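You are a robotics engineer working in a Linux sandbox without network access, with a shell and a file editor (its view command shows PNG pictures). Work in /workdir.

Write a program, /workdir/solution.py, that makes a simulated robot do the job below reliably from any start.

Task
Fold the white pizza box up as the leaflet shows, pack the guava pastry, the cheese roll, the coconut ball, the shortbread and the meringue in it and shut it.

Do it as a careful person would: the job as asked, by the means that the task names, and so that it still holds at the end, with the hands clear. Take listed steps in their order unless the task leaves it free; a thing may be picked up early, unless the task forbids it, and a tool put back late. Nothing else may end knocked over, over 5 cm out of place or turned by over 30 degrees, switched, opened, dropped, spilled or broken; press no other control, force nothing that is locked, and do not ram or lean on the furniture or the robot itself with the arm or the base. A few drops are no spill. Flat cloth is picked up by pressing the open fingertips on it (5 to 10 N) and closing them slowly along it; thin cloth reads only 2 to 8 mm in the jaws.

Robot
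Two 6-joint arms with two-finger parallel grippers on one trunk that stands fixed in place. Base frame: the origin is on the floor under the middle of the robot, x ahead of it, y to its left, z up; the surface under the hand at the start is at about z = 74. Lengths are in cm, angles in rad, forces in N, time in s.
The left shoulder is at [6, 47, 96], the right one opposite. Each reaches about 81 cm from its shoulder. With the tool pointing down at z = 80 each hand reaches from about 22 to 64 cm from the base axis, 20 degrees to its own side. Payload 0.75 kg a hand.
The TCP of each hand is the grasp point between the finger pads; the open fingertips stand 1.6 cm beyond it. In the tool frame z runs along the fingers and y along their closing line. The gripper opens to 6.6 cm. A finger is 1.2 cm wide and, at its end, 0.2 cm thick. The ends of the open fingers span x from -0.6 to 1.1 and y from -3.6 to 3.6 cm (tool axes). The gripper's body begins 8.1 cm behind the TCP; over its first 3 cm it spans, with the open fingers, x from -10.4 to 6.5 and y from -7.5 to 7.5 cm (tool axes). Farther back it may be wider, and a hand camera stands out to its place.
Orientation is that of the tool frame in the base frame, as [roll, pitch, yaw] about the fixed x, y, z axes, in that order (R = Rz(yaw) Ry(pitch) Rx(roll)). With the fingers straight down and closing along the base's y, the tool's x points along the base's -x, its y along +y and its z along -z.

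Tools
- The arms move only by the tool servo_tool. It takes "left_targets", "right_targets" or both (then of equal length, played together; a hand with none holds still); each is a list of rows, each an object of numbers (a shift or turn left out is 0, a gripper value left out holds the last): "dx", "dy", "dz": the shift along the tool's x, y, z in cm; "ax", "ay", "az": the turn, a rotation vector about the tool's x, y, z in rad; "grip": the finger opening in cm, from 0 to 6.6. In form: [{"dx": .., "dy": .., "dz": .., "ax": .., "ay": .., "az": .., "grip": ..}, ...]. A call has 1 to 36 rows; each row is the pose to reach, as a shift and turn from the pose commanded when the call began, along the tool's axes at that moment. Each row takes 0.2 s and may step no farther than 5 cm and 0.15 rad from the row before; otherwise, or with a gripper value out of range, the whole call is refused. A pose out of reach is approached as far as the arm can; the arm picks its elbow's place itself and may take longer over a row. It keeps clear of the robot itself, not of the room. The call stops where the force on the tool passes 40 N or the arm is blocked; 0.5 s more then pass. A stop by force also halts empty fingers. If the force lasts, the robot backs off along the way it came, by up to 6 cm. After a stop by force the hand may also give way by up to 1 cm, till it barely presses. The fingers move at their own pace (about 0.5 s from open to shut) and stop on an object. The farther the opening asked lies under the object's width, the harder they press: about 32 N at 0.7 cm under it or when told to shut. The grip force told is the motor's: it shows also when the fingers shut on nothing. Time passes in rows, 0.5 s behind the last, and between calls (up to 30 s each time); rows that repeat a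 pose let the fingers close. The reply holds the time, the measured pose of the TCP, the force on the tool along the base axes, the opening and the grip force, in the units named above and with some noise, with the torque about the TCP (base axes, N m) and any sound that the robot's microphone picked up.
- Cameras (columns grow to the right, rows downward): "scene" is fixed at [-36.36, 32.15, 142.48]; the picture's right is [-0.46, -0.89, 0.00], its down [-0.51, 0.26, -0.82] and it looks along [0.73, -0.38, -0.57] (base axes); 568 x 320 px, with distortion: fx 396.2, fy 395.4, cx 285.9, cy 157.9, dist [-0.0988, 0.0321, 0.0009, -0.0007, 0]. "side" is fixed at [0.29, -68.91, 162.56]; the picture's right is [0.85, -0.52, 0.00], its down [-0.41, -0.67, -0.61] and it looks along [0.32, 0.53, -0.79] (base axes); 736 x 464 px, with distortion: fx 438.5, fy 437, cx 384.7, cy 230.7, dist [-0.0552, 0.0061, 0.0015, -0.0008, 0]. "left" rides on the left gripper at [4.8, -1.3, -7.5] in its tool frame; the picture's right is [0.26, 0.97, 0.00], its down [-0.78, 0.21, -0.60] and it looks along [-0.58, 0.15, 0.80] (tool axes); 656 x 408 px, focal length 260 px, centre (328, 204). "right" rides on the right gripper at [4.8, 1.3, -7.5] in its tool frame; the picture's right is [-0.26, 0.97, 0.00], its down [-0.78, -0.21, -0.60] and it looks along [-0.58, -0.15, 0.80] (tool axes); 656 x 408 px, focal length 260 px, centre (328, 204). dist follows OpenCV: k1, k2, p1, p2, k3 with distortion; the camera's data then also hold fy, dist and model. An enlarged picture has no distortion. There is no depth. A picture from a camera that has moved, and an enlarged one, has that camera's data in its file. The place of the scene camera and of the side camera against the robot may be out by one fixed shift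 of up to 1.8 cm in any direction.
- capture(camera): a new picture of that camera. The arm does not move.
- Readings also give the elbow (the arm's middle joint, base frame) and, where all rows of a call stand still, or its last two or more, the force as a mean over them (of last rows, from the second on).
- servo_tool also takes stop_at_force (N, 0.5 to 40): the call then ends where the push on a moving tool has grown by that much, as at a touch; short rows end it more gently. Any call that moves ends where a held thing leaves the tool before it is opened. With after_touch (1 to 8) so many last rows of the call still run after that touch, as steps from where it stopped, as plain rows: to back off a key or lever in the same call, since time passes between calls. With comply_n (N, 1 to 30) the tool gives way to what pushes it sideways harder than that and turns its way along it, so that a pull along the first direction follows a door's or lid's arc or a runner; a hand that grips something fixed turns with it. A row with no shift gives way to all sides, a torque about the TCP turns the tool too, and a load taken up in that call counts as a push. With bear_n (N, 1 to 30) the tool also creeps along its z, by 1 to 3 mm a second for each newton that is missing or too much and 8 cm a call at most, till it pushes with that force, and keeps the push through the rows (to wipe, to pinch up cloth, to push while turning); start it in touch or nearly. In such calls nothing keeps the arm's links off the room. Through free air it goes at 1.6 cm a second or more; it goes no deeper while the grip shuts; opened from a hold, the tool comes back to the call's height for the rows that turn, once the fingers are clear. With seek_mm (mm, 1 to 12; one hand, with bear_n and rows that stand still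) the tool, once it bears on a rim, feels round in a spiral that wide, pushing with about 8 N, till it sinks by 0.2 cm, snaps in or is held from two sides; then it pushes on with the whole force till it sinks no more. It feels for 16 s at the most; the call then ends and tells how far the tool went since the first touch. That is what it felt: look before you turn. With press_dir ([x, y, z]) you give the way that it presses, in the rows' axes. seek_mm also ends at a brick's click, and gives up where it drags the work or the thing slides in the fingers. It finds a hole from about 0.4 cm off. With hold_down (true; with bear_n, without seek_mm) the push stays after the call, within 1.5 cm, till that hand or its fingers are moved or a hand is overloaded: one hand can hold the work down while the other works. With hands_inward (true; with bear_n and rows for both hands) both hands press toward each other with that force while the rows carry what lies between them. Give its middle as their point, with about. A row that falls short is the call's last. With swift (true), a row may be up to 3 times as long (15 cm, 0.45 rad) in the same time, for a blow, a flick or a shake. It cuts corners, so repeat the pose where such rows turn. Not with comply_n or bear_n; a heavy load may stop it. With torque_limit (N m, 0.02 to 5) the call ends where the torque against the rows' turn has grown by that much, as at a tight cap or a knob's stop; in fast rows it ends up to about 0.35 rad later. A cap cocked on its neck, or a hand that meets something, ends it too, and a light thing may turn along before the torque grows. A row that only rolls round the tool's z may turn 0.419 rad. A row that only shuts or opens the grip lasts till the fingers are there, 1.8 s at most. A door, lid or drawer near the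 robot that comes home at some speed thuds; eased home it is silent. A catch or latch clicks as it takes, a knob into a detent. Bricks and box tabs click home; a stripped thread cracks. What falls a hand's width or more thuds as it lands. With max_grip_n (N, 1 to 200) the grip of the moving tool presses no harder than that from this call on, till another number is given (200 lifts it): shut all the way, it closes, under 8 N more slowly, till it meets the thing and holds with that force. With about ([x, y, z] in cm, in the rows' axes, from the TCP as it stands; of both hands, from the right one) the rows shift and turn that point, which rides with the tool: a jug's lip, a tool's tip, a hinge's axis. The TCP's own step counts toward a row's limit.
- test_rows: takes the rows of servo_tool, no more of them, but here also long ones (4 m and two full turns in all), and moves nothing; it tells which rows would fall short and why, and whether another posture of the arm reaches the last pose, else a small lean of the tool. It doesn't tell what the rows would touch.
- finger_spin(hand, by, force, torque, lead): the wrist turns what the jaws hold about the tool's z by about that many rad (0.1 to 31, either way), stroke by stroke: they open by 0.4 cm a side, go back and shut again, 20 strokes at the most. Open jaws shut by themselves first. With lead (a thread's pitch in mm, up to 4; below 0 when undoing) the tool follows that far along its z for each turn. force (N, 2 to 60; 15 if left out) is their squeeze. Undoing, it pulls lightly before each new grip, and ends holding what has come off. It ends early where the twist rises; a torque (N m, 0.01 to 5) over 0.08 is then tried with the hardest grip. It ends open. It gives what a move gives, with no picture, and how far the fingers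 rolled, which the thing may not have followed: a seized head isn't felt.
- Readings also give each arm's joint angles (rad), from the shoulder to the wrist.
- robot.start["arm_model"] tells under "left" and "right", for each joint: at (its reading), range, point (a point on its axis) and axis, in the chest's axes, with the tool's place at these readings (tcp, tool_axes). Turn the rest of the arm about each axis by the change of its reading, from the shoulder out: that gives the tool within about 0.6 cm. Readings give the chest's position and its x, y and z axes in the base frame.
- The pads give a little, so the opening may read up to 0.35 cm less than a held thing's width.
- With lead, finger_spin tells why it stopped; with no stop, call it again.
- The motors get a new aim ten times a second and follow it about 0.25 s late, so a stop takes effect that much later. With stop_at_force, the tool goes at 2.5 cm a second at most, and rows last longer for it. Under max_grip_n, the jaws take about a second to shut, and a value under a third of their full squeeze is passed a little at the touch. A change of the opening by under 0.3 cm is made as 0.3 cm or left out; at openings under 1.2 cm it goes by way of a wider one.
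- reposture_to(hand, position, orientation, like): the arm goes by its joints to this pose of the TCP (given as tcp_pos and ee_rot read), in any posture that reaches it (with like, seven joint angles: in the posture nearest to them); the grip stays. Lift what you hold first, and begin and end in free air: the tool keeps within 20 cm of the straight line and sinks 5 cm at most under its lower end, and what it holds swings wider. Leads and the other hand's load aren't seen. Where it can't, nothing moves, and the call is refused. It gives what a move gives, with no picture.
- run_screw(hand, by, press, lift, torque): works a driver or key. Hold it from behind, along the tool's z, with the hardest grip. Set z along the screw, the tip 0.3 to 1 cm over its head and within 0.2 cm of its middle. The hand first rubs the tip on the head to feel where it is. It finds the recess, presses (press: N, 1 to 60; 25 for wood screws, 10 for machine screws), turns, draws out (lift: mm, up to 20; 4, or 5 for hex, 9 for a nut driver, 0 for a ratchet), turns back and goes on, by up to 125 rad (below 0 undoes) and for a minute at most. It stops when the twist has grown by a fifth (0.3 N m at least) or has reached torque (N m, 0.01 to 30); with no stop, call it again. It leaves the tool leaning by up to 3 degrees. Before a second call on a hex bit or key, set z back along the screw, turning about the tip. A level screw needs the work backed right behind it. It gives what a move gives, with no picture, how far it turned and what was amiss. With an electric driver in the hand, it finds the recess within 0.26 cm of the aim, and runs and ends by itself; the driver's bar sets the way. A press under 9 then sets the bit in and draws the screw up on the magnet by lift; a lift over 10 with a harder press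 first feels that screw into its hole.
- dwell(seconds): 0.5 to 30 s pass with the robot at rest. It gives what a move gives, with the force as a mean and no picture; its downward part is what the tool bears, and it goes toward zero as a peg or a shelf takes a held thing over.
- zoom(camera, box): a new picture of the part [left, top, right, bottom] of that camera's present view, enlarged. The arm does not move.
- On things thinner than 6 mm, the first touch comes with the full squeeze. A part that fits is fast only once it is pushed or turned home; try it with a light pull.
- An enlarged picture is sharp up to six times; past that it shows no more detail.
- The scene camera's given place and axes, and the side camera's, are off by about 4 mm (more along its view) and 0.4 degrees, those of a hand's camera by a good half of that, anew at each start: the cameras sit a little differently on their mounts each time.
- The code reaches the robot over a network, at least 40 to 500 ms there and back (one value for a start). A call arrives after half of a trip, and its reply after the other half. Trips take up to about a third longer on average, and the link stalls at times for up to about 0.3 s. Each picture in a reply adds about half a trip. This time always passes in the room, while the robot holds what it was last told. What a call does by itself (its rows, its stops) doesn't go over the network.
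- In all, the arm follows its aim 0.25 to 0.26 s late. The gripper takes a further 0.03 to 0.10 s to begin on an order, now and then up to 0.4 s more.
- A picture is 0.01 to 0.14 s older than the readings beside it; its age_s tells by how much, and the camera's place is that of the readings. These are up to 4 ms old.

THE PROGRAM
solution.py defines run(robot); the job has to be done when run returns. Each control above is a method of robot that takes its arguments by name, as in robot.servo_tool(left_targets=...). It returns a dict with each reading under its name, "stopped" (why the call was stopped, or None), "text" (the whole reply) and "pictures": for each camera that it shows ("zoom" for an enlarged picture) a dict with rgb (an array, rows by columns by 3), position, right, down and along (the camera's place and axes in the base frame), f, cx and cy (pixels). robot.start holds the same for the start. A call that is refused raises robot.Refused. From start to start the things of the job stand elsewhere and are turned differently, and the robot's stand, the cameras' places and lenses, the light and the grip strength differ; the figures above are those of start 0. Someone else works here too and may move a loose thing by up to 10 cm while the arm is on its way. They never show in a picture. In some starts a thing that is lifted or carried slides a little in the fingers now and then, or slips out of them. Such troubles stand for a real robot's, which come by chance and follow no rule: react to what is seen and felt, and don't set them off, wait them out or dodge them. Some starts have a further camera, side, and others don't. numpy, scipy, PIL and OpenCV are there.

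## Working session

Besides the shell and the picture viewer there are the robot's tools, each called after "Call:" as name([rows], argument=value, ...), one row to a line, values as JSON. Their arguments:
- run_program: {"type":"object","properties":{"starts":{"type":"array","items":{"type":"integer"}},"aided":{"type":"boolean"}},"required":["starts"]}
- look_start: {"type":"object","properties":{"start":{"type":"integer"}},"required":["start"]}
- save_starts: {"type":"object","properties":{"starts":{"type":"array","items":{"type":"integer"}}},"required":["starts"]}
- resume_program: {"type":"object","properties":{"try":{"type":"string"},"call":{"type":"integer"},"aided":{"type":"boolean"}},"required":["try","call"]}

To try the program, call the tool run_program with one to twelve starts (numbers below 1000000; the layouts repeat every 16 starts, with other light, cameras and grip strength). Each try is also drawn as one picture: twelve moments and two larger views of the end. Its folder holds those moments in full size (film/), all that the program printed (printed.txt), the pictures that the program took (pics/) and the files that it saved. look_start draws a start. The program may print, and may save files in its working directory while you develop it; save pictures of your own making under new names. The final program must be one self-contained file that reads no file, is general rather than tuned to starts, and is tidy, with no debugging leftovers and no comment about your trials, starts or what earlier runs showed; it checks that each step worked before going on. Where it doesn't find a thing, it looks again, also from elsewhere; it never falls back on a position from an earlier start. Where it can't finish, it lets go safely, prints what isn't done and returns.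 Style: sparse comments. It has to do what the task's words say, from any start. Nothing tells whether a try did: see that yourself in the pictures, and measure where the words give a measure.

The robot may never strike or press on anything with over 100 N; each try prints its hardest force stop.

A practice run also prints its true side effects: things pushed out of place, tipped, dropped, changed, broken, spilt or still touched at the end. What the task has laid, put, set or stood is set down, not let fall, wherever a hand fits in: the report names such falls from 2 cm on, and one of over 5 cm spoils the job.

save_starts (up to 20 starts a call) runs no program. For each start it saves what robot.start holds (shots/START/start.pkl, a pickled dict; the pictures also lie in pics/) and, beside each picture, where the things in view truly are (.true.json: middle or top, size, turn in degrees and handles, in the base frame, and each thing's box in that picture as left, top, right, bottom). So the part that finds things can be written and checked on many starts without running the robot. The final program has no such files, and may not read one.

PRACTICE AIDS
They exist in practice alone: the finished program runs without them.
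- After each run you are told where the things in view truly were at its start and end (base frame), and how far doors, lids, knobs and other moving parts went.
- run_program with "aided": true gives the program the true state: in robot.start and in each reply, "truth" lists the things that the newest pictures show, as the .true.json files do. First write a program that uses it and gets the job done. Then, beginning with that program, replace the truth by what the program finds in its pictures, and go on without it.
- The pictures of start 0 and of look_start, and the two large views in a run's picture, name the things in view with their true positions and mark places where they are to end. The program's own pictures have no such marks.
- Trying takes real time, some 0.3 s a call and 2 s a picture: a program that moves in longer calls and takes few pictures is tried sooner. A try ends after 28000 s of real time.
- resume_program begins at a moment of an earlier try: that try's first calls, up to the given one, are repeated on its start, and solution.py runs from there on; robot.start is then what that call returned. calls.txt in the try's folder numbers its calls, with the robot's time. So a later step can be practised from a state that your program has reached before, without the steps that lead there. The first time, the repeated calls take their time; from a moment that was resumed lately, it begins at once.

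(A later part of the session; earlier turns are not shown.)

View /workdir/v.png

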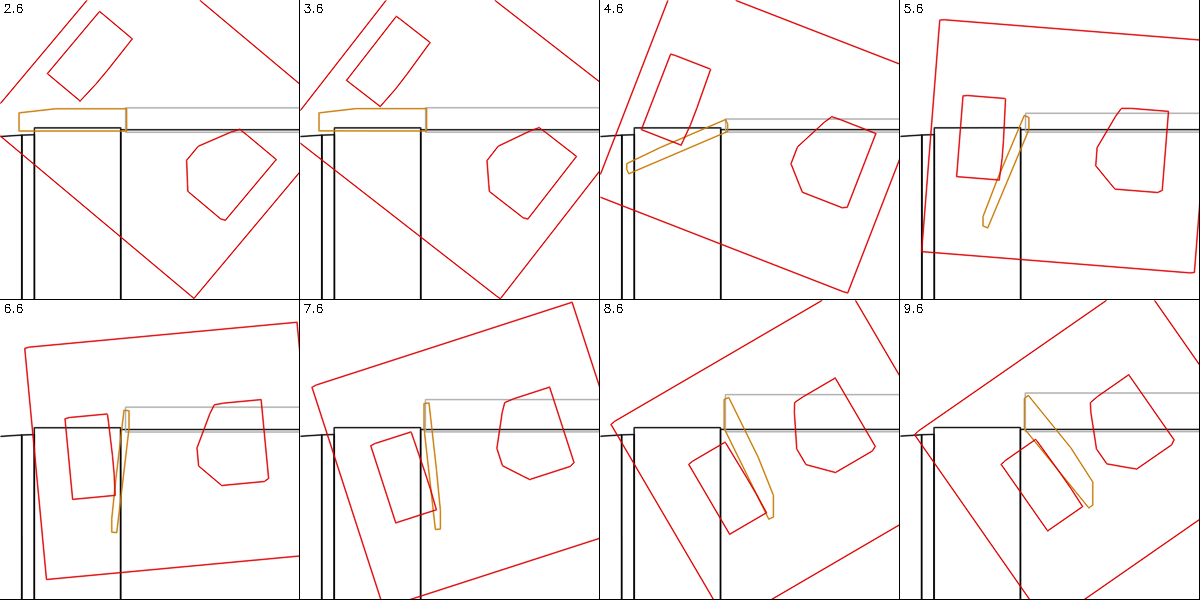

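```bash
cd /workdir; ls; wc -l dev/*.py exp/*.py
```

```text
all_scene.png
dev
exp
pics
runs
shots
solution.py
start0
v.png
   20 dev/an1.py
   38 dev/an2.py
   19 dev/an3.py
    9 dev/an4.py
  115 dev/arm.py
   29 dev/base0.py
  112 dev/dbg.py
   42 dev/fingerfit.py
   37 dev/fit0.py
   36 dev/fold.py
   20 dev/lay.py
  192 dev/model.py
  284 dev/rig.py
   16 dev/sheet.py
  129 dev/sim.py
   29 dev/util.py
   20 exp/ear.py
   16 exp/reach.py
   28 exp/roll.py
   28 exp/roll2.py
 1219 total
```

```bash
cd /workdir; cat dev/model.py dev/arm.py
```

```text
import numpy as np
import cv2
from scipy.spatial.transform import Rotation as Rot

THICK = 0.28
UP = np.array([0.0, 0.0, 1.0])


def rv(v):
    return Rot.from_rotvec(v).as_matrix()


def rvec(R):
    return Rot.from_matrix(R).as_rotvec()


def frame(R=np.eye(3), p=(0, 0, 0)):
    T = np.eye(4)
    T[:3, :3], T[:3, 3] = R, p
    return T


def apply(T, P):
    return np.asarray(P, float) @ T[:3, :3].T + T[:3, 3]


def turn_about(point, vec):
    R = rv(vec)
    return frame(R, np.asarray(point, float) - R @ np.asarray(point, float))


def both(half):
    return half + [(-x, y) for x, y in half[::-1]]


def make_panels():
    """name: (parent, point on the crease, way the panel lies from it, flat outline)"""
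    p = {
        'base': (None, (0, 0), (0, 1), both([(11.15, -9.65), (11.15, 9.65)])),
        'front': ('base', (0, 9.65), (0, 1), both([(11.25, 9.65), (11.25, 14.45)])),
        'top': ('front', (0, 14.45), (0, 1), both([(10.87, 14.45), (10.85, 15.14)])),
        'inner': ('top', (0, 15.14), (0, 1), both([(10.85, 15.14), (10.55, 19.72)])),
        'back': ('base', (0, -9.65), (0, -1), both([(11.15, -14.45), (11.15, -9.65)])),
        'lid': ('back', (0, -14.45), (0, -1), both([(10.7, -32.78), (10.7, -14.45)])),
        'flap': ('lid', (0, -32.78), (0, -1), both([(9.03, -36.9), (10.22, -32.78)])),
    }
    wing = [(10.7, -32.22), (14.7, -30.7), (14.7, -19.55), (13.95, -18.0), (13.1, -16.75),
            (12.25, -15.85), (11.45, -15.3), (10.7, -15.12)]
    front_ear = [(11.45, 9.32), (15.73, 9.32), (15.73, 13.27), (14.7, 15.3), (11.45, 15.3)]
    back_ear = [(11.45, -14.95), (14.75, -14.95), (15.73, -12.95), (15.73, -9.32), (11.45, -9.32)]
    side = [(11.15, -9.38), (15.95, -9.38), (15.95, 9.38), (11.15, 9.38)]
    for s, n in ((1, '+'), (-1, '-')):
        def put(poly):
            return [(s * x, y) for x, y in poly[::s]]
        p['side' + n] = ('base', (s * 11.15, 0), (s, 0), put(side))
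        p['fear' + n] = ('side' + n, (s * 13.6, 9.32), (0, 1), put(front_ear))
        p['bear' + n] = ('side' + n, (s * 13.6, -9.32), (0, -1), put(back_ear))
        p['wing' + n] = ('lid', (s * 10.65, -23.6), (s, 0), put(wing))
    return p


PANELS = make_panels()
SLOTS = [[(s * x, y) for x, y in [(4.34, 8.75), (4.34, 9.2), (7.96, 9.2), (7.96, 8.75)][::s]]
         for s in (1, -1)]


def panel_frames(folds):
    """Where each panel's flat coordinates lie in the box frame, for folds in degrees."""
    F = {'base': frame(p=(0, 0, THICK / 2))}
    for name, (parent, point, way, _) in PANELS.items():
        if parent:
            axis = np.array([way[1], -way[0], 0.0]) * np.radians(folds.get(name, 0.0))
            F[name] = F[parent] @ turn_about((*point, 0), axis)
    return F


def make_prisms():
    out = {}
    for name, (_, _, _, poly) in PANELS.items():
        a = np.array(poly)
        d = np.roll(a, -1, 0) - a
        n = np.c_[d[:, 1], -d[:, 0], 0 * d[:, 0]] / np.linalg.norm(d, axis=1)[:, None]
        out[name] = (np.vstack([UP, -UP, n]), np.r_[THICK / 2, THICK / 2, (n[:, :2] * a).sum(1)])
    return out


PRISMS = make_prisms()


def cast(F, eye, rays):
    """Depth, panel number and face normal where each ray meets the box."""
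    depth = np.full(len(rays), np.inf)
    which = np.full(len(rays), -1)
    face = np.zeros(len(rays), int)
    normal = np.zeros((len(rays), 3))
    for k, (name, (n, d)) in enumerate(PRISMS.items()):
        n = n @ F[name][:3, :3].T
        gap = d + n @ (F[name][:3, 3] - eye)
        rate = rays @ n.T
        t = gap / np.where(abs(rate) < 1e-9, 1e-9, rate)
        entry = np.where(rate < 0, t, -np.inf)
        near, far = entry.max(1), np.where(rate >= 0, t, np.inf).min(1)
        hit = (near < far) & (near > 0) & (near < depth)
        depth[hit], which[hit], face[hit] = near[hit], k, entry.argmax(1)[hit]
        normal[hit] = n[face[hit]]
    return depth, which, face, normal


def make_samples(step=0.45):
    names, pts, outs, slot = [], [], [], []
    polys = [(n, v[3], False) for n, v in PANELS.items()] + [('base', s, True) for s in SLOTS]
    for name, poly, is_slot in polys:
        a = np.array(poly)
        for p, q in zip(a, np.roll(a, -1, 0)):
            length = np.linalg.norm(q - p)
            n = max(1, int(length / step))
            for u in (np.arange(n) + 0.5) / n:
                names.append(name)
                pts.append([*(p + u * (q - p)), 0])
                outs.append([(q - p)[1] / length, -(q - p)[0] / length, 0])
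                slot.append(is_slot)
    index = np.array([list(PANELS).index(n) for n in names])
    return index, np.array(pts), np.array(outs), np.array(slot)


S_PANEL, S_POINT, S_OUT, S_SLOT = make_samples()


class View:
    """A picture with its camera; pose is the camera's frame (right, down, along)."""

    def __init__(self, pic):
        self.rgb = np.asarray(pic['rgb'])
        self.h, self.w = self.rgb.shape[:2]
        self.K = np.array([[pic['f'], 0, pic['cx'] - 0.5],
                           [0, pic.get('fy', pic['f']), pic['cy'] - 0.5], [0, 0, 1.0]])
        self.dist = np.array(pic['dist'] if pic.get('dist') is not None else np.zeros(5), float)
        axes = np.c_[pic['right'], pic['down'], pic['along']]
        self.pose = frame(Rot.from_matrix(axes).as_matrix(), pic['position'])

    def project(self, pose, P):
        Q = (np.asarray(P, float) - pose[:3, 3]) @ pose[:3, :3]
        z = np.maximum(Q[..., 2], 1e-3)
        x, y = Q[..., 0] / z, Q[..., 1] / z
        k1, k2, p1, p2, k3 = self.dist
        r = np.minimum(x * x + y * y, 2.0)
        g = 1 + r * (k1 + r * (k2 + r * k3))
        x, y = x * g + 2 * p1 * x * y + p2 * (r + 2 * x * x), y * g + p1 * (r + 2 * y * y) + 2 * p2 * x * y
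        return np.stack([self.K[0, 2] + self.K[0, 0] * x, self.K[1, 2] + self.K[1, 1] * y], -1)

    def rays(self, pose, uv):
        xy = cv2.undistortPoints(np.asarray(uv, float).reshape(-1, 1, 2), self.K, self.dist)[:, 0]
        d = np.c_[xy, np.ones(len(xy))] @ pose[:3, :3].T
        return d / np.linalg.norm(d, axis=1)[:, None]

    def inside(self, uv, margin=2):
        return ((uv[..., 0] >= margin) & (uv[..., 0] < self.w - 1 - margin)
                & (uv[..., 1] >= margin) & (uv[..., 1] < self.h - 1 - margin))


def place_samples(F, index, local):
    M = np.array([F[n] for n in PANELS])[index]
    return np.einsum('nij,nj->ni', M[:, :3, :3], local) + M[:, :3, 3]


def visible_edges(view, pose, folds):
    """Edge points of the faces that the camera sees: panel, flat place, pixel, normal, kind."""
    F = panel_frames(folds)
    eye = pose[:3, 3]
    facing = np.array([np.sign((eye - F[n][:3, 3]) @ F[n][:3, 2]) for n in PANELS])
    local = S_POINT + np.outer(facing[S_PANEL], UP) * THICK / 2
    P = place_samples(F, S_PANEL, local)
    uv = view.project(pose, P)
    along = view.project(pose, place_samples(F, S_PANEL, local + 0.05 * np.cross(UP, S_OUT))) - uv
    out = view.project(pose, place_samples(F, S_PANEL, local + 0.05 * S_OUT)) - uv
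    n = np.c_[along[:, 1], -along[:, 0]] / (np.linalg.norm(along, axis=1)[:, None] + 1e-9)
    n *= np.sign((n * out).sum(1))[:, None]
    keep = np.flatnonzero(view.inside(uv) & ((P - eye) @ pose[:3, 2] > 2))
    if not len(keep):
        return S_PANEL[keep], local[keep], uv[keep], n[keep], keep
    _, which, face, normal = cast(F, eye, view.rays(pose, uv[keep] - 1.2 * n[keep]))
    d1, _, face1, normal1 = cast(F, eye, view.rays(pose, uv[keep] + 1.2 * n[keep]))
    d2, _, _, _ = cast(F, eye, view.rays(pose, uv[keep] + (2 + view.K[0, 0] * THICK / np.linalg.norm(P[keep] - eye, axis=1))[:, None] * n[keep]))
    own = (which == S_PANEL[keep]) & (face < 2)
    behind = d1 - np.linalg.norm(P[keep] - eye, axis=1)
    free = np.isinf(d1) | ((face1 >= 2) & np.isinf(d2)) | S_SLOT[keep]
    step = (behind > 1.0) | (face1 >= 2)
    bend = (normal * normal1).sum(1) < 0.8
    kind = np.where(free, 0, np.where(step, 1, np.where(bend, 2, -1)))
    ok = own & (kind >= 0)
    keep = keep[ok]
    return S_PANEL[keep], local[keep], uv[keep], n[keep], kind[ok]
from model import *

TABLE = 74.0
TIP = np.array([0.3, 0.0, 1.6])
DOWN = np.diag([-1.0, 1.0, -1.0])
JOINTS = [0, 1, 3, 4, 5, 6]
STIFFNESS = 100 * np.array([74.0, 230, 222, 47, 170, 10])
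MOUNT = {'left': frame(rv([-0.543, -0.418, 1.264]), [4.76, -1.258, -7.504]),
         'right': frame(rv([-0.448, -0.582, 1.760]), [4.775, 1.262, -7.464])}


def inv(T):
    return frame(T[:3, :3].T, -T[:3, :3].T @ T[:3, 3])


def gap(A, B):
    """Shift and turn that take pose A to pose B, in the outer frame's axes."""
    return np.r_[B[:3, 3] - A[:3, 3], rvec(B[:3, :3] @ A[:3, :3].T)]


def nudge(T, d):
    return frame(rv(d[3:]) @ T[:3, :3], T[:3, 3] + d[:3])


class Arm:
    """Kinematics of one arm. Poses are those of the point between the fingertips."""

    def __init__(self, side, start):
        m = start['arm_model'][side]
        chest = frame(np.array(start['chest axes']).T, start['chest position'])
        self.side = side
        self.at = np.array(m['at'])[JOINTS]
        self.range = np.array(m['range'])[JOINTS]
        self.point = apply(chest, np.array(m['point'])[JOINTS])
        self.axis = np.array(m['axis'])[JOINTS] @ chest[:3, :3].T
        self.axis /= np.linalg.norm(self.axis, axis=1)[:, None]
        self.cross = [np.cross(np.eye(3), a) for a in self.axis]
        self.home = chest @ frame(Rot.from_matrix(np.array(m['tool_axes']).T).as_matrix(), m['tcp'])
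        self.cal = np.zeros(15)
        self.band = np.radians([0.2, 0.55, 0.5, 0.25, 0.2, 0.35])
        self.bias = np.zeros(6)
        self.doubt = np.tile(np.diag(np.radians([0.4, 0.15]) ** 2), (6, 1, 1))
        self.read(start)
        self.settle()
        self.grip = self.opening

    def settle(self):
        """Take the reading as the command, as the robot does after a stop."""
        self.aim, self.sent = self.q.copy(), self.chain(self.q)[0]
        self.way, self.push, self.led = np.zeros(6), np.zeros(6), np.zeros(6)

    def lead(self, q, push):
        """How far the joints' commands must lie ahead for a force and torque at the tips."""
        if not push.any():
            return np.zeros(6)
        T, J, _ = self.chain(q)
        return J.T @ np.r_[push[:3], push[3:] + np.cross(T[:3, :3] @ TIP, push[:3])] / STIFFNESS

    def chain(self, q):
        R, p = np.eye(3), np.zeros(3)
        axes, points = np.zeros((6, 3)), np.zeros((6, 3))
        for i, a in enumerate(q - self.at):
            axes[i], points[i] = R @ self.axis[i], R @ self.point[i] + p
            K = self.cross[i]
            R = R @ (np.eye(3) + np.sin(a) * K + (1 - np.cos(a)) * K @ K)
            p = points[i] - R @ self.point[i]
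        T = frame(R, p) @ self.home
        return T, np.vstack([np.cross(axes, T[:3, 3] - points).T, axes.T]), points

    def invert(self, T, q, steps=12):
        for _ in range(steps):
            now, J, _ = self.chain(q)
            e = gap(now, T) * [1, 1, 1, 20, 20, 20]
            if e @ e < 1e-5:
                break
            J = J * np.array([1, 1, 1, 20, 20, 20])[:, None]
            step = np.linalg.solve(J.T @ J + 0.05 * np.eye(6), J.T @ e)
            q = q + step / max(1.0, abs(step).max() / 0.4)
        return q, np.linalg.norm(e)

    def read(self, reply):
        s = self.side
        T = frame(Rot.from_euler('xyz', reply[s + '_ee_rot']).as_matrix(), reply[s + '_tcp_pos'])
        joints = np.array(reply[s + '_joint angles'])[JOINTS]
        self.q = (joints + self.invert(T, joints)[0]) / 2
        self.opening = reply[s + '_opening']
        self.force = np.array(reply[s + '_wrist_force'])

    def tool(self, q, cal=None):
        cal = self.cal if cal is None else cal
        return frame(p=cal[12:]) @ self.chain(q + cal[:6])[0]

    def camera(self, cal=None):
        cal = self.cal if cal is None else cal
        return self.tool(self.q, cal) @ nudge(MOUNT[self.side], np.r_[cal[6:9], cal[9:12]])

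    def pose(self, q=None):
        return self.tool(self.q if q is None else q) @ frame(p=TIP)

    def solve(self, T, q, steps=12):
        q, miss = self.invert(frame(p=-self.cal[12:]) @ T @ frame(p=-TIP), q + self.cal[:6], steps)
        return q - self.cal[:6], miss

    def allows(self, q):
        return bool((q > self.range[:, 0] + 0.04).all() and (q < self.range[:, 1] - 0.04).all() and q[2] > 0.36)

    def posture(self, T):
        """Joint angles for a pose with the elbow up and the wrist not flipped, or None."""
        wrist = T[:3, 3] - 21.6 * T[:3, 2] - self.point[1]
        swing = np.arctan2(wrist[1], wrist[0]) * np.sign(self.axis[0][2])
        q = np.array([swing, 0.3, 1.3, 0.0, 1.5, 0.0])
        q[5] = rvec(self.pose(q)[:3, :3].T @ T[:3, :3])[2]
        q, miss = self.solve(T, q, 40)
        q[5] = (q[5] + np.pi) % (2 * np.pi) - np.pi
        return q if miss < 0.1 and self.allows(q) else None
```

```bash
cd /workdir; cat dev/rig.py dev/fold.py dev/dbg.py
```

```text
from arm import *
import time

FOLDS = [n for n in PANELS if n != 'base']
CAL = {'right': slice(0, 15), 'left': slice(15, 30)}
CAM = {'scene': slice(30, 36), 'side': slice(36, 42)}
BOX, FOLD = slice(42, 45), slice(45, 45 + len(FOLDS))


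def sample(img, uv):
    uv = uv.astype(np.float32)
    return cv2.remap(img, uv[..., 0], uv[..., 1], cv2.INTER_LINEAR, borderMode=cv2.BORDER_REPLICATE)


def finger_edges(opening):
    rows = []
    a, b = np.array([0.8, opening / 2 + 0.015, 1.6]), np.array([-0.21, opening / 2 + 0.015, 1.6])
    for s in (1, -1):
        for p, d, u in ((a, b - a, np.linspace(0.25, 0.75, 6)),
                        (b, [-1.747, 0.471, -5], np.linspace(0.08, 0.85, 14)),
                        (a + [0, 0.15, 0], [0.989, 2.234, -5], np.linspace(0.08, 0.6, 12))):
            rows.append(np.c_[p + np.outer(u, d), np.tile(d, (len(u), 1))] * [1, s, 1, 1, s, 1])
    return np.vstack(rows)


def finger_mask(view, mount, opening):
    mask = np.zeros((view.h, view.w), np.uint8)
    for s in (1, -1):
        pts = [(x, s * (opening / 2 + y), z) for z, xs, ys in
               ((1.6, (-0.21, 0.8), (0, 0.2)), (-3.0, (-1.85, 1.75), (0.4, 2.3)),
                (-5.0, (-2.7, 2.5), (0.6, 3.1)), (-7.5, (-2.7, 2.0), (0.6, 3.1)))
               for x in xs for y in ys]
        uv = np.clip(view.project(mount, pts), -3000, 3000)
        cv2.fillConvexPoly(mask, cv2.convexHull(uv.astype(np.int32)), 1)
    return cv2.dilate(mask, np.ones((7, 7), np.uint8))


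class Edges:
    """Edge strengths of a picture along given normals."""

    def __init__(self, view, mask=None):
        rgb = cv2.GaussianBlur(view.rgb.astype(np.float32), (0, 0), 0.7)
        white = rgb.min(2)
        top = np.percentile(white, 98)
        self.view = view
        self.white = (white / top).astype(np.float32)
        self.hidden = (np.zeros_like(white) if mask is None else mask).astype(np.float32)
        dark = (rgb.max(2) < 0.3 * top).astype(np.uint8)
        dark = cv2.morphologyEx(dark, cv2.MORPH_OPEN, np.ones((7, 7), np.uint8))
        self.hidden = np.maximum(self.hidden, cv2.dilate(dark, np.ones((3, 3), np.uint8)))

    def profile(self, uv, n, kind, reach):
        s = np.arange(-reach - 2, reach + 2.01, 0.5)
        pts = uv[:, None] + s[None, :, None] * n[:, None]
        w = sample(self.white, pts)
        inner, outer = w[:, 2:-6], w[:, 6:-2]
        g = (inner - outer) / np.maximum(np.maximum(inner, outer), 0.4)
        g = np.where(kind[:, None] == 0, g, abs(g) * 2)
        seen = (sample(self.hidden, pts[:, 4:-4]) < 0.1) & self.view.inside(pts[:, 4:-4])
        return s[4:-4], np.where(seen & (w[:, :-8] > 0.3), np.minimum(g, 0.35) + 0.05 * g, 0), seen

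    def match(self, uv, n, kind, reach):
        s, g, seen = self.profile(uv, n, kind, reach)
        k = np.clip((g * np.exp(-0.5 * (s / reach) ** 2)).argmax(1), 1, len(s) - 2)
        r = np.arange(len(k))
        wide = sample(self.white, uv[:, None] + (s[k][:, None] + np.arange(-2.5, 2.6, 0.5))[..., None] * n[:, None])
        slope = wide[:, :-1] - wide[:, 1:]
        slope = np.maximum(slope * np.sign(slope[:, 3:7].sum(1))[:, None], 0) ** 2 + 1e-9
        off = s[k] + slope @ np.arange(-2.25, 2.3, 0.5) / slope.sum(1)
        return off, g[r, k] > 0.08, seen[:, len(s) // 2]


class Rig:
    def __init__(self, robot):
        self.robot = robot
        self.arms = {s: Arm(s, robot.start) for s in CAL}
        self.x = np.zeros(FOLD.stop)
        arm = [0.02, 0.01, 0.01, 0.06, 0.06, 0.06] + [0.2] * 3 + [0.004] * 3
        self.P = np.diag(np.square(arm + [0.01, 0.01, 0.3] + arm + [1.0, 1.0, 0.3]
                                   + ([1.5] * 3 + [0.008] * 3) * 2 + [1.5, 1.5, 0.05] + [0.1] * len(FOLDS)))
        self.reply = robot.start

    def box(self, x=None):
        bx, by, turn = (self.x if x is None else x)[BOX]
        return frame(rv([0, 0, turn]), [bx, by, TABLE])

    @property
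    def folds(self):
        return dict(zip(FOLDS, self.x[FOLD]))

    def expect(self, name, angle, spread):
        i = FOLD.start + FOLDS.index(name)
        self.x[i] = angle
        self.P[i, :] = self.P[:, i] = 0
        self.P[i, i] = spread ** 2

    def loosen(self, shift, turn):
        self.P[BOX, BOX] += np.diag([shift, shift, turn]) ** 2

    def store(self, x, P):
        self.x, self.P = x, (P + P.T) / 2
        for s, arm in self.arms.items():
            arm.cal = x[CAL[s]]

    def eye(self, camera, view, x):
        if camera in CAL:
            return inv(self.box(x)) @ self.arms[camera].camera(x[CAL[camera]])
        return inv(self.box(x)) @ nudge(view.pose, x[CAM[camera]])

    def picture(self, camera):
        return View(self.robot.capture(camera=camera)['pictures'][camera])

    def fit_mount(self, side, view):
        arm, part = self.arms[side], slice(CAL[side].start + 6, CAL[side].start + 12)
        E = finger_edges(arm.opening)
        value = cv2.GaussianBlur(view.rgb.astype(np.float32).max(2), (0, 0), 0.6)
        d, prior = self.x[part].copy(), np.linalg.inv(self.P[part, part])
        for reach in (16, 8, 4, 3):
            def pixels(d, pts=E[:, :3]):
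                return view.project(nudge(MOUNT[side], d), pts)
            uv = pixels(d)
            t = pixels(d, E[:, :3] + 0.01 * E[:, 3:]) - uv
            n = np.c_[t[:, 1], -t[:, 0]] / np.linalg.norm(t, axis=1)[:, None]
            core = np.repeat(pixels(d, [[0, s * (arm.opening / 2 + 0.5), -1] for s in (1, -1)]), len(E) // 2, 0)
            n *= np.sign(((uv - core) * n).sum(1))[:, None]
            s = np.arange(-reach - 1, reach + 1.01, 0.25)
            p = sample(value, uv[:, None] + s[None, :, None] * n[:, None])
            g = np.where(p[:, :-8] < 110, p[:, 8:] - p[:, :-8], 0)
            ok = (g.max(1) > 30) & view.inside(uv)
            target = uv + s[4:-4][g.argmax(1)][:, None] * n
            for _ in range(3):
                e = ((pixels(d) - target) * n).sum(1)
                J = np.stack([((pixels(d + h) - pixels(d)) * n).sum(1) / 1e-4 for h in 1e-4 * np.eye(6)], 1)
                scale = max(0.6, reach / 5)
                w = ok / (scale ** 2 + e ** 2) * 0.3
                H = J.T @ (J * w[:, None]) + prior
                d = d - np.linalg.solve(H, J.T @ (w * e) + prior @ (d - self.x[part]))
        if (ok & (abs(e) < 1)).sum() < 30:
            return False
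        self.x[part] = d
        self.P[part, part] = np.linalg.inv(H) + np.diag([0.03] * 3 + [0.0] * 3) ** 2
        self.store(self.x, self.P)
        return True

    def fit(self, camera, view, reaches=(24, 16, 10, 6, 4, 3)):
        """Fit the box to one picture; gives the new state, its covariance and the match."""
        mask = None
        if camera in CAL:
            arm = self.arms[camera]
            mask = finger_mask(view, nudge(MOUNT[camera], arm.cal[6:12]), arm.opening)
        edges = Edges(view, mask)
        pose0, folds0 = self.eye(camera, view, self.x), self.x[FOLD]
        m = 6 + len(FOLDS)
        G = np.zeros((m, len(self.x)))
        G[6:, FOLD] = np.eye(len(FOLDS))
        for i in np.r_[CAL.get(camera) or CAM[camera], BOX]:
            x = self.x.copy()
            x[i] += 1e-5
            G[:6, i] = gap(pose0, self.eye(camera, view, x)) / 1e-5
        S = G @ self.P @ G.T + np.diag([0.04] * 3 + [0.0015] * 3 + [0.3] * len(FOLDS)) ** 2
        prior, y = np.linalg.inv(S), np.zeros(m)
        free = list(range(6)) + [i for i in range(6, m) if S[i, i] > 0.5]

        def unpack(y):
            return nudge(pose0, y[:6]), dict(zip(FOLDS, folds0 + y[6:]))

        for reach in reaches:
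            index, local, uv, n, kind = visible_edges(view, *unpack(y))
            if len(index) < 10:
                return None
            off, found, seen = edges.match(uv, n, kind, reach)
            target = uv + off[:, None] * n

            def misfit(y):
                pose, folds = unpack(y)
                return ((view.project(pose, place_samples(panel_frames(folds), index, local)) - target) * n).sum(1)

            e = misfit(y)
            J = np.zeros((len(e), m))
            for i in free:
                J[:, i] = (misfit(y + 1e-4 * np.eye(m)[i]) - e) / 1e-4
            scale, step = max(0.7, reach / 4), np.zeros(m)
            for _ in range(5):
                w = found * np.where(kind == 0, 0.3, 0.15) / (1 + ((e + J @ step) / scale) ** 2) ** 2 / scale ** 2
                H = J.T @ (J * w[:, None]) + prior
                step = -np.linalg.solve(H, J.T @ (w * e) + prior @ y)
            y, e = y + step, e + J @ step
        gain = self.P @ G.T @ prior
        good = found & (abs(e) < 1.5)
        outline = seen & (kind == 0)
        return dict(x=self.x + gain @ y, P=self.P - gain @ (S - np.linalg.inv(H)) @ gain.T,
                    count=int(good.sum()), share=(good & outline).sum() / max(1, outline.sum()),
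                    surprise=float(y @ prior @ y), pose=unpack(y)[0], folds=unpack(y)[1])

    def look(self, camera, view=None):
        view = view or self.picture(camera)
        f = self.fit(camera, view)
        self.seen = (view, f)
        if f and f['count'] > 30 and f['share'] > 0.6:
            self.store(f['x'], f['P'])
            return True
        return False

    def plan(self, arm, path, speed=2.5, spin=0.11):
        """Rows of joint angles, opening and push through (pose, opening[, push]) points."""
        rows, q, last, grip, push = [], arm.aim, arm.pose(arm.aim), arm.grip, arm.push
        for T, opening, *more in path:
            d = gap(last, T)
            load = more[0] if more else np.zeros(6)
            opening = grip if opening is None else opening
            n = max(1, int(np.ceil(max(np.linalg.norm(d[:3]) / speed, np.linalg.norm(d[3:]) / spin,
                                       np.linalg.norm((load - push)[:3]) / 7) - 0.01)))
            for u in np.arange(1, n + 1) / n:
                q, miss = arm.solve(nudge(last, d * u), q)
                if miss > 0.1 or not arm.allows(q):
                    raise OutOfReach(f'{arm.side} hand: {T[:3, 3].round(1)} {q.round(2)} {miss:.2f}')
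                rows.append((q, grip + (opening - grip) * u, push + (load - push) * u))
            last, grip, push = T, opening, load
        return rows

    def send(self, plans, **options):
        """Play joint rows, leading each joint by its friction band and by the push wanted."""
        total = max(len(p) for p in plans.values())
        for first in range(0, total, 34):
            targets, last = {}, {}
            for side, rows in plans.items():
                arm, out = self.arms[side], []
                for k in range(first, min(first + 34, total)):
                    q, grip, push = rows[min(k, len(rows) - 1)]
                    lead = arm.lead(q, push)
                    arm.way = np.clip(arm.way + (q + lead - arm.aim - arm.led) / np.radians(0.15), -1, 1)
                    T = arm.chain(q + lead + arm.bias + arm.band * arm.way)[0]
                    arm.aim, arm.grip, arm.push, arm.led = q, grip, push, lead
                    d = gap(np.eye(4), inv(arm.sent) @ T)
                    out.append(dict(zip(('dx', 'dy', 'dz', 'ax', 'ay', 'az', 'grip'),
                                        map(float, [*d, np.clip(grip, 0, 6.6)]))))
                targets[side + '_targets'], last[side] = out + out[-1:], T
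            self.reply = self.robot.servo_tool(**targets, **options)
            for side, arm in self.arms.items():
                arm.read(self.reply)
                arm.sent = last.get(side, arm.sent)
            if self.reply['stopped'] or 'out of reach' in self.reply['text']:
                for side in plans:
                    self.arms[side].settle()
                return False
        return True

    def move(self, side, path, speed=2.5, spin=0.11, **options):
        return self.send({side: self.plan(self.arms[side], path, speed, spin)}, **options)

    def travel(self, side, T, opening=None, speed=3.5):
        """Go through free air on a straight line, the wrist turning within its range."""
        arm = self.arms[side]
        goal = arm.posture(T)
        if goal is None:
            raise OutOfReach(f'{side} hand: {T[:3, 3].round(1)}')
        p0 = arm.pose(arm.aim)[:3, 3]
        n = int(abs(goal - arm.aim)[3:].max() / 0.5) + 1
        path = []
        for u in np.arange(1, n + 1) / n:
            R = arm.pose(arm.aim + u * (goal - arm.aim))[:3, :3]
            path.append((frame(R, p0 + u * (T[:3, 3] - p0)), opening))
        ok = self.move(side, path, speed, 0.125)
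        self.learn(side)
        return ok

    def learn(self, side):
        """In free air, what is left between aim and reading is the servo's own error."""
        arm = self.arms[side]
        for j in range(6):
            h = np.array([1.0, arm.way[j]])
            P = arm.doubt[j] + np.diag(np.radians([0.08, 0.02]) ** 2)
            gain = P @ h / (h @ P @ h + np.radians(0.12) ** 2)
            arm.bias[j], arm.band[j] = [arm.bias[j], arm.band[j]] + gain * (arm.aim[j] - arm.q[j])
            arm.doubt[j] = P - np.outer(gain, h @ P)
        arm.band = np.clip(arm.band, 0.001, 0.02)

    def error(self, side):
        arm = self.arms[side]
        return gap(arm.pose(arm.aim), arm.pose())


class OutOfReach(Exception):
    pass
from rig import *

# name: (middle of the stroke on the crease, way out, length of the flap)
FLAPS = {'side+': ((11.15, 0), (1, 0), 4.8), 'side-': ((-11.15, 0), (-1, 0), 4.8),
         'wing+': ((10.65, -25), (1, 0), 4.05), 'wing-': ((-10.65, -25), (-1, 0), 4.05),
         'flap': ((0, -32.78), (0, -1), 4.12)}
WIDE = 6.6
FLARE = 0.094


def turn2(degrees):
    c, s = np.cos(np.radians(degrees)), np.sin(np.radians(degrees))
    return np.array([[c, -s], [s, c]])


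def span(length, angle, depth, tilt):
    """Opening at which the outer finger meets a flap while the inner tip stands behind its crease."""
    face = np.c_[np.linspace(0, length, 60), np.full(60, -THICK / 2)] @ turn2(angle).T
    a, b = ((face + [depth + 0.2, -THICK / 2]) @ turn2(tilt)).T
    return (a - FLARE * b)[b >= min(0, b.max())].max() - 0.2


class Stance:
    """Hand poses astride a crease, with the inner fingertip on the panel behind it."""

    def __init__(self, box, point, way, yaw=None):
        self.box, self.point, self.way = box, np.array([*point, THICK]), np.array([*way, 0.0])
        self.yaw = (0 if way[1] else np.pi / 2) if yaw is None else yaw

    def __call__(self, depth, tilt, opening, lift=0.0, down=0.0, inward=0.0, share=0.0, grip=None):
        R = rv(np.cross(self.way, UP) * np.radians(tilt))
        half = R @ self.way * (opening / 2 + 0.2)
        T = frame(R @ rv(UP * self.yaw) @ DOWN, self.point - (depth + 0.2) * self.way + lift * UP + half)
        force = self.box[:3, :3] @ (-down * UP - inward * self.way)
        return (self.box @ T, opening if grip is None else grip,
                np.r_[force, np.cross(self.box[:3, :3] @ half * (share - 1), force)])
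from rig import *
import pickle
from PIL import Image
np.set_printoptions(precision=2,suppress=True,linewidth=200)
NAMES={'front wall':'front','wall top':'top','inner wall':'inner','back wall':'back','lid':'lid','lid flap':'flap','left side':'side+','right side':'side-','left front ear':'fear+','right front ear':'fear-','left back ear':'bear+','right back ear':'bear-','left lid wing':'wing+','right lid wing':'wing-'}
def tbox(truth):
    for t in truth:
        if t['name']=='white pizza box': return np.array([*t['centre'][:2],np.radians((t['yaw']%360)-180)]),t['centre'][2],t['tilt']
    return None
def tfolds(truth): return {NAMES[t['name'][16:]]:t['now'] for t in truth if 'now' in t and t['name'][16:] in NAMES}
def draw(view,pose,folds={},k=1):
    im=cv2.resize(view.rgb,None,fx=k,fy=k,interpolation=cv2.INTER_CUBIC)
    idx,loc,uv,n,kind=visible_edges(view,pose,folds)
    for p,c in zip(uv,kind): cv2.circle(im,(int((p[0]+.5)*k*8-4),int((p[1]+.5)*k*8-4)),6,[(255,0,0),(0,0,255),(255,0,255)][c],-1,cv2.LINE_AA,3)
    return im
LOG=None
def log(*a):
    global LOG
    LOG=LOG or open('log.txt','w')
    print(*a,file=LOG,flush=True)
def state(g,tag='',side='right'):
    tr=g.reply.get('truth',[]); b=tbox(tr); B=g.box(); a=g.arms[side]
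    log(f'{tag:10s} t={g.reply["clock"]:.0f} tip',apply(inv(B),a.pose()[:3,3]),'err',B[:3,:3].T@g.error(side)[:3],'F',B[:3,:3].T@a.force,'w',a.opening,g.reply[side+'_grip_force'],
        'box',b and (b[0][:2],round(np.degrees(b[0][2])),b[1],b[2]),{k:v for k,v in tfolds(tr).items() if abs(v)>0.5},[l for l in g.reply['text'].split('\n') if 'sound' in l or 'heard' in l or 'click' in l] or '')
def snap(g,cam,at,half=16,name=None):
    v=View(g.robot.start['pictures'][cam]) if not hasattr(g,'cams') else g.cams[cam]
    p=apply(g.box(),at); u=v.project(v.pose,p); r=v.K[0,0]*half/np.linalg.norm(p-v.pose[:3,3]); ry=r*v.h/v.w
    return g.robot.zoom(camera=cam,box=[int(max(0,u[0]-r)),int(max(0,u[1]-ry)),int(min(v.w,u[0]+r)),int(min(v.h,u[1]+ry))])
def hand(g,p,yaw=0,tilt=(0,0,0)):
    return g.box()@frame(rv(np.radians(tilt))@rv([0,0,np.radians(yaw)])@DOWN,p)
def calibrate(g,truth):
    g.x[BOX]=tbox(truth)[0]
    for k,(p,yaw,tilt) in enumerate((([0,-4,18],0,(0,0,0)),([-2,-12,12],90,(0,0,0)),([-6,0,8],90,(10,25,0)),([4,8,9],-90,(-15,-15,0)),([-4,-4,8],0,(0,0,0)))):
        g.travel('right',hand(g,p,yaw,tilt),6.6)
        v=g.picture('right')
        if k==0: log('mount',g.fit_mount('right',v),g.x[6:9])
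        ok=g.look('right',v); f=g.seen[1]
        log(ok,f['count'],round(f['share'],2),round(f['surprise'],1),'dq',np.degrees(g.x[:6]),g.x[6:9],g.x[14:15],g.x[BOX],'qerr',np.degrees(g.arms['right'].q-g.arms['right'].aim),g.arms['right'].way,g.error('right')[:3])

class Counted:
    def __init__(s,robot,n=0): s._r=robot; s.n=n; s.start=robot.start; s.Refused=robot.Refused
    def __getattr__(s,k):
        f=getattr(s._r,k)
        def call(**kw):
            s.n+=1
            return f(**kw)
        return call
def ckpt(g,name):
    d={k:v for k,v in g.__dict__.items() if k not in('robot','seen')}
    d.setdefault('cams',{c:View(p) for c,p in g.robot.start['pictures'].items() if c in CAM})
    pickle.dump((g.robot.n,d),open(f'ck_{name}.pkl','wb')); log('CKPT',name,'call',g.robot.n)
def restore(robot,run,name,cls=None):
    import glob
    n,d=pickle.load(open(glob.glob(f'/workdir/runs/{run}*/ck_{name}.pkl')[0],'rb'))
    cls=cls or Rig; g=cls.__new__(cls); g.__dict__.update(d); g.robot=Counted(robot,n); g.store(g.x,g.P); return g
def state(g,tag='',side='right'):
    tr=g.reply.get('truth',[]); b=tbox(tr); B=g.box(); a=g.arms[side]; T=inv(B)@a.pose()
    known={'clock','chest position','chest axes'}
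    extra=[l for l in g.reply['text'].split('\n') if not l.startswith(('left_','right_','clock','chest','right joints','left joints'))]
    log(f'{tag:9s} #{getattr(g.robot,"n",0)} tips',apply(T,[0,a.opening/2,0]),apply(T,[0,-a.opening/2,0]),'err',(B[:3,:3].T@g.error(side)[:3]).round(1),'F',(B[:3,:3].T@a.force).round(0),'w',a.opening,g.reply[side+'_grip_force'],
        'box',b and (*b[0][:2].tolist(),round(np.degrees(b[0][2])),b[1],b[2]),{k:round(v,1) for k,v in tfolds(tr).items() if abs(v)>0.25},extra or '')
def state(g,tag='',side='right'):
    tr=g.reply.get('truth',[]); b=tbox(tr); B=g.box(); a=g.arms[side]; T=inv(B)@a.pose()
    extra=[l[:70] for l in g.reply['text'].split('\n') if not l.startswith(('left_','right_','clock','chest','right joints','left joints','stops so far'))]
    log(f'{tag:9s} #{getattr(g.robot,"n",0)} t{g.reply["clock"]:.0f} tips',apply(T,[0.,a.opening/2,0]),apply(T,[0.,-a.opening/2,0]),'err',(B[:3,:3].T@g.error(side)[:3]).round(1),'F',(B[:3,:3].T@a.force).round(0),'w',a.opening,g.reply[side+'_grip_force'],
        'box',b and (*b[0][:2].tolist(),round(np.degrees(b[0][2])),b[1],b[2]),{k:round(v,1) for k,v in tfolds(tr).items() if abs(v)>0.25},extra or '')
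def pinch(g,c,u,a,w,back=0.5,z=0.28,grip=None,yaw=None,roll=0):
    """inner tip 'back' behind crease point c, outward direction u, tilt a"""
    u=np.array([*u,0.]); R=rv(np.cross(u,UP)*np.radians(a))
    p=np.array([*c,z])-back*u+R@u*w/2
    yaw=(0 if abs(u[1])>0.5 else 90) if yaw is None else yaw
    return g.box()@frame(R@rv(u*np.radians(roll))@rv([0,0,np.radians(yaw)])@DOWN,p),w if grip is None else grip
def sync(g):
    b=tbox(g.reply.get('truth',[]))
    if b: g.x[BOX][:2]=b[0][:2]+g.off if hasattr(g,'off') else b[0][:2]
    if b and abs(g.x[BOX][2]-b[0][2])>0.01: g.x[BOX][2]=b[0][2]
def fold(g,n): return tfolds(g.reply.get('truth',[])).get(n,np.nan)
_state=state
def state(g,tag='',side='right'):
    _state(g,tag,side); save(g)
def save(g):
    if not hasattr(g,'cams'): g.cams={c:View(p) for c,p in g.robot.start['pictures'].items() if c in CAM}
    for v in g.cams.values(): v.rgb=None
    d={k:v for k,v in g.__dict__.items() if k not in('robot','seen','trace','reply')}
    pickle.dump((g.robot.n,d),open(f'ck_{g.robot.n}.pkl','wb'))
_restore=restore
def restore(robot,run,name,cls=None):
    g=_restore(robot,run,name,cls); g.reply=robot.start; return g
def corner(L,th):
    t=np.radians(th); return np.array([L*np.cos(t)+0.14*np.sin(t),0.14+L*np.sin(t)-0.14*np.cos(t)])
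def stuck(L,d,th0,phi0,th):
    I=np.array([-d,0.28]); p=np.radians(phi0); s=(corner(L,th0)-I)@[-np.sin(p),np.cos(p)]
    v=corner(L,th)-I; phi=np.arctan2(v[1],v[0])-np.arcsin(s/np.linalg.norm(v))
    return np.degrees(phi),np.sqrt(v@v-s*s)-0.094*max(s,0)
SPOT={'side+':((11.15,0),(1,0),4.8),'side-':((-11.15,0),(-1,0),4.8),'wing+':((10.65,-25),(1,0),4.05),'wing-':((-10.65,-25),(-1,0),4.05),'flap':((0,-32.78),(0,-1),4.12),'inner':((0,15.14),(0,1),4.58)}
def restore(robot,run,name,cls=None):
    g=_restore(robot,run,name,cls); g.reply=robot.start
    for a in g.arms.values():
        if not hasattr(a,'push'): a.push=np.zeros(6); a.led=np.zeros(6)
    return g
DATA=[]
def rec(g,side='right'):
    a=g.arms[side]
    DATA.append((a.aim+a.led+a.bias+a.band*a.way,a.q,a.force,np.array(g.reply[side+'_ft_torque']),a.chain(a.q)[1],a.way.copy(),a.push,g.reply['stopped']))
    pickle.dump(DATA,open('data.pkl','wb'))

def _state(g,tag='',side='right'):
    tr=g.reply.get('truth',[]); b=tbox(tr); B=g.box(); a=g.arms[side]; T=inv(B)@a.pose()
    extra=[l[:110] for l in g.reply['text'].split('\n') if l and not l.startswith(('left_','right_','clock','chest','right joints','left joints','stops so far'))]
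    f=lambda v,n=1:'('+' '.join(f'{x:.{n}f}' for x in v)+')'
    log(f'{tag:9s} #{getattr(g.robot,"n",0)} t{g.reply["clock"]:.0f} {side[0]}',f(apply(T,[0.,a.opening/2,0])),f(apply(T,[0.,-a.opening/2,0])),'e'+f(B[:3,:3].T@g.error(side)[:3]),'F'+f(B[:3,:3].T@a.force,0),f'w{a.opening:.2f}/{g.reply[side+"_grip_force"]:.0f}',
        'box'+f([*b[0][:2],np.degrees(b[0][2]),b[1]-74.1,b[2]]) if b else '',' '.join(f'{k}={v:.0f}' for k,v in tfolds(tr).items() if abs(v)>2),*extra)
```

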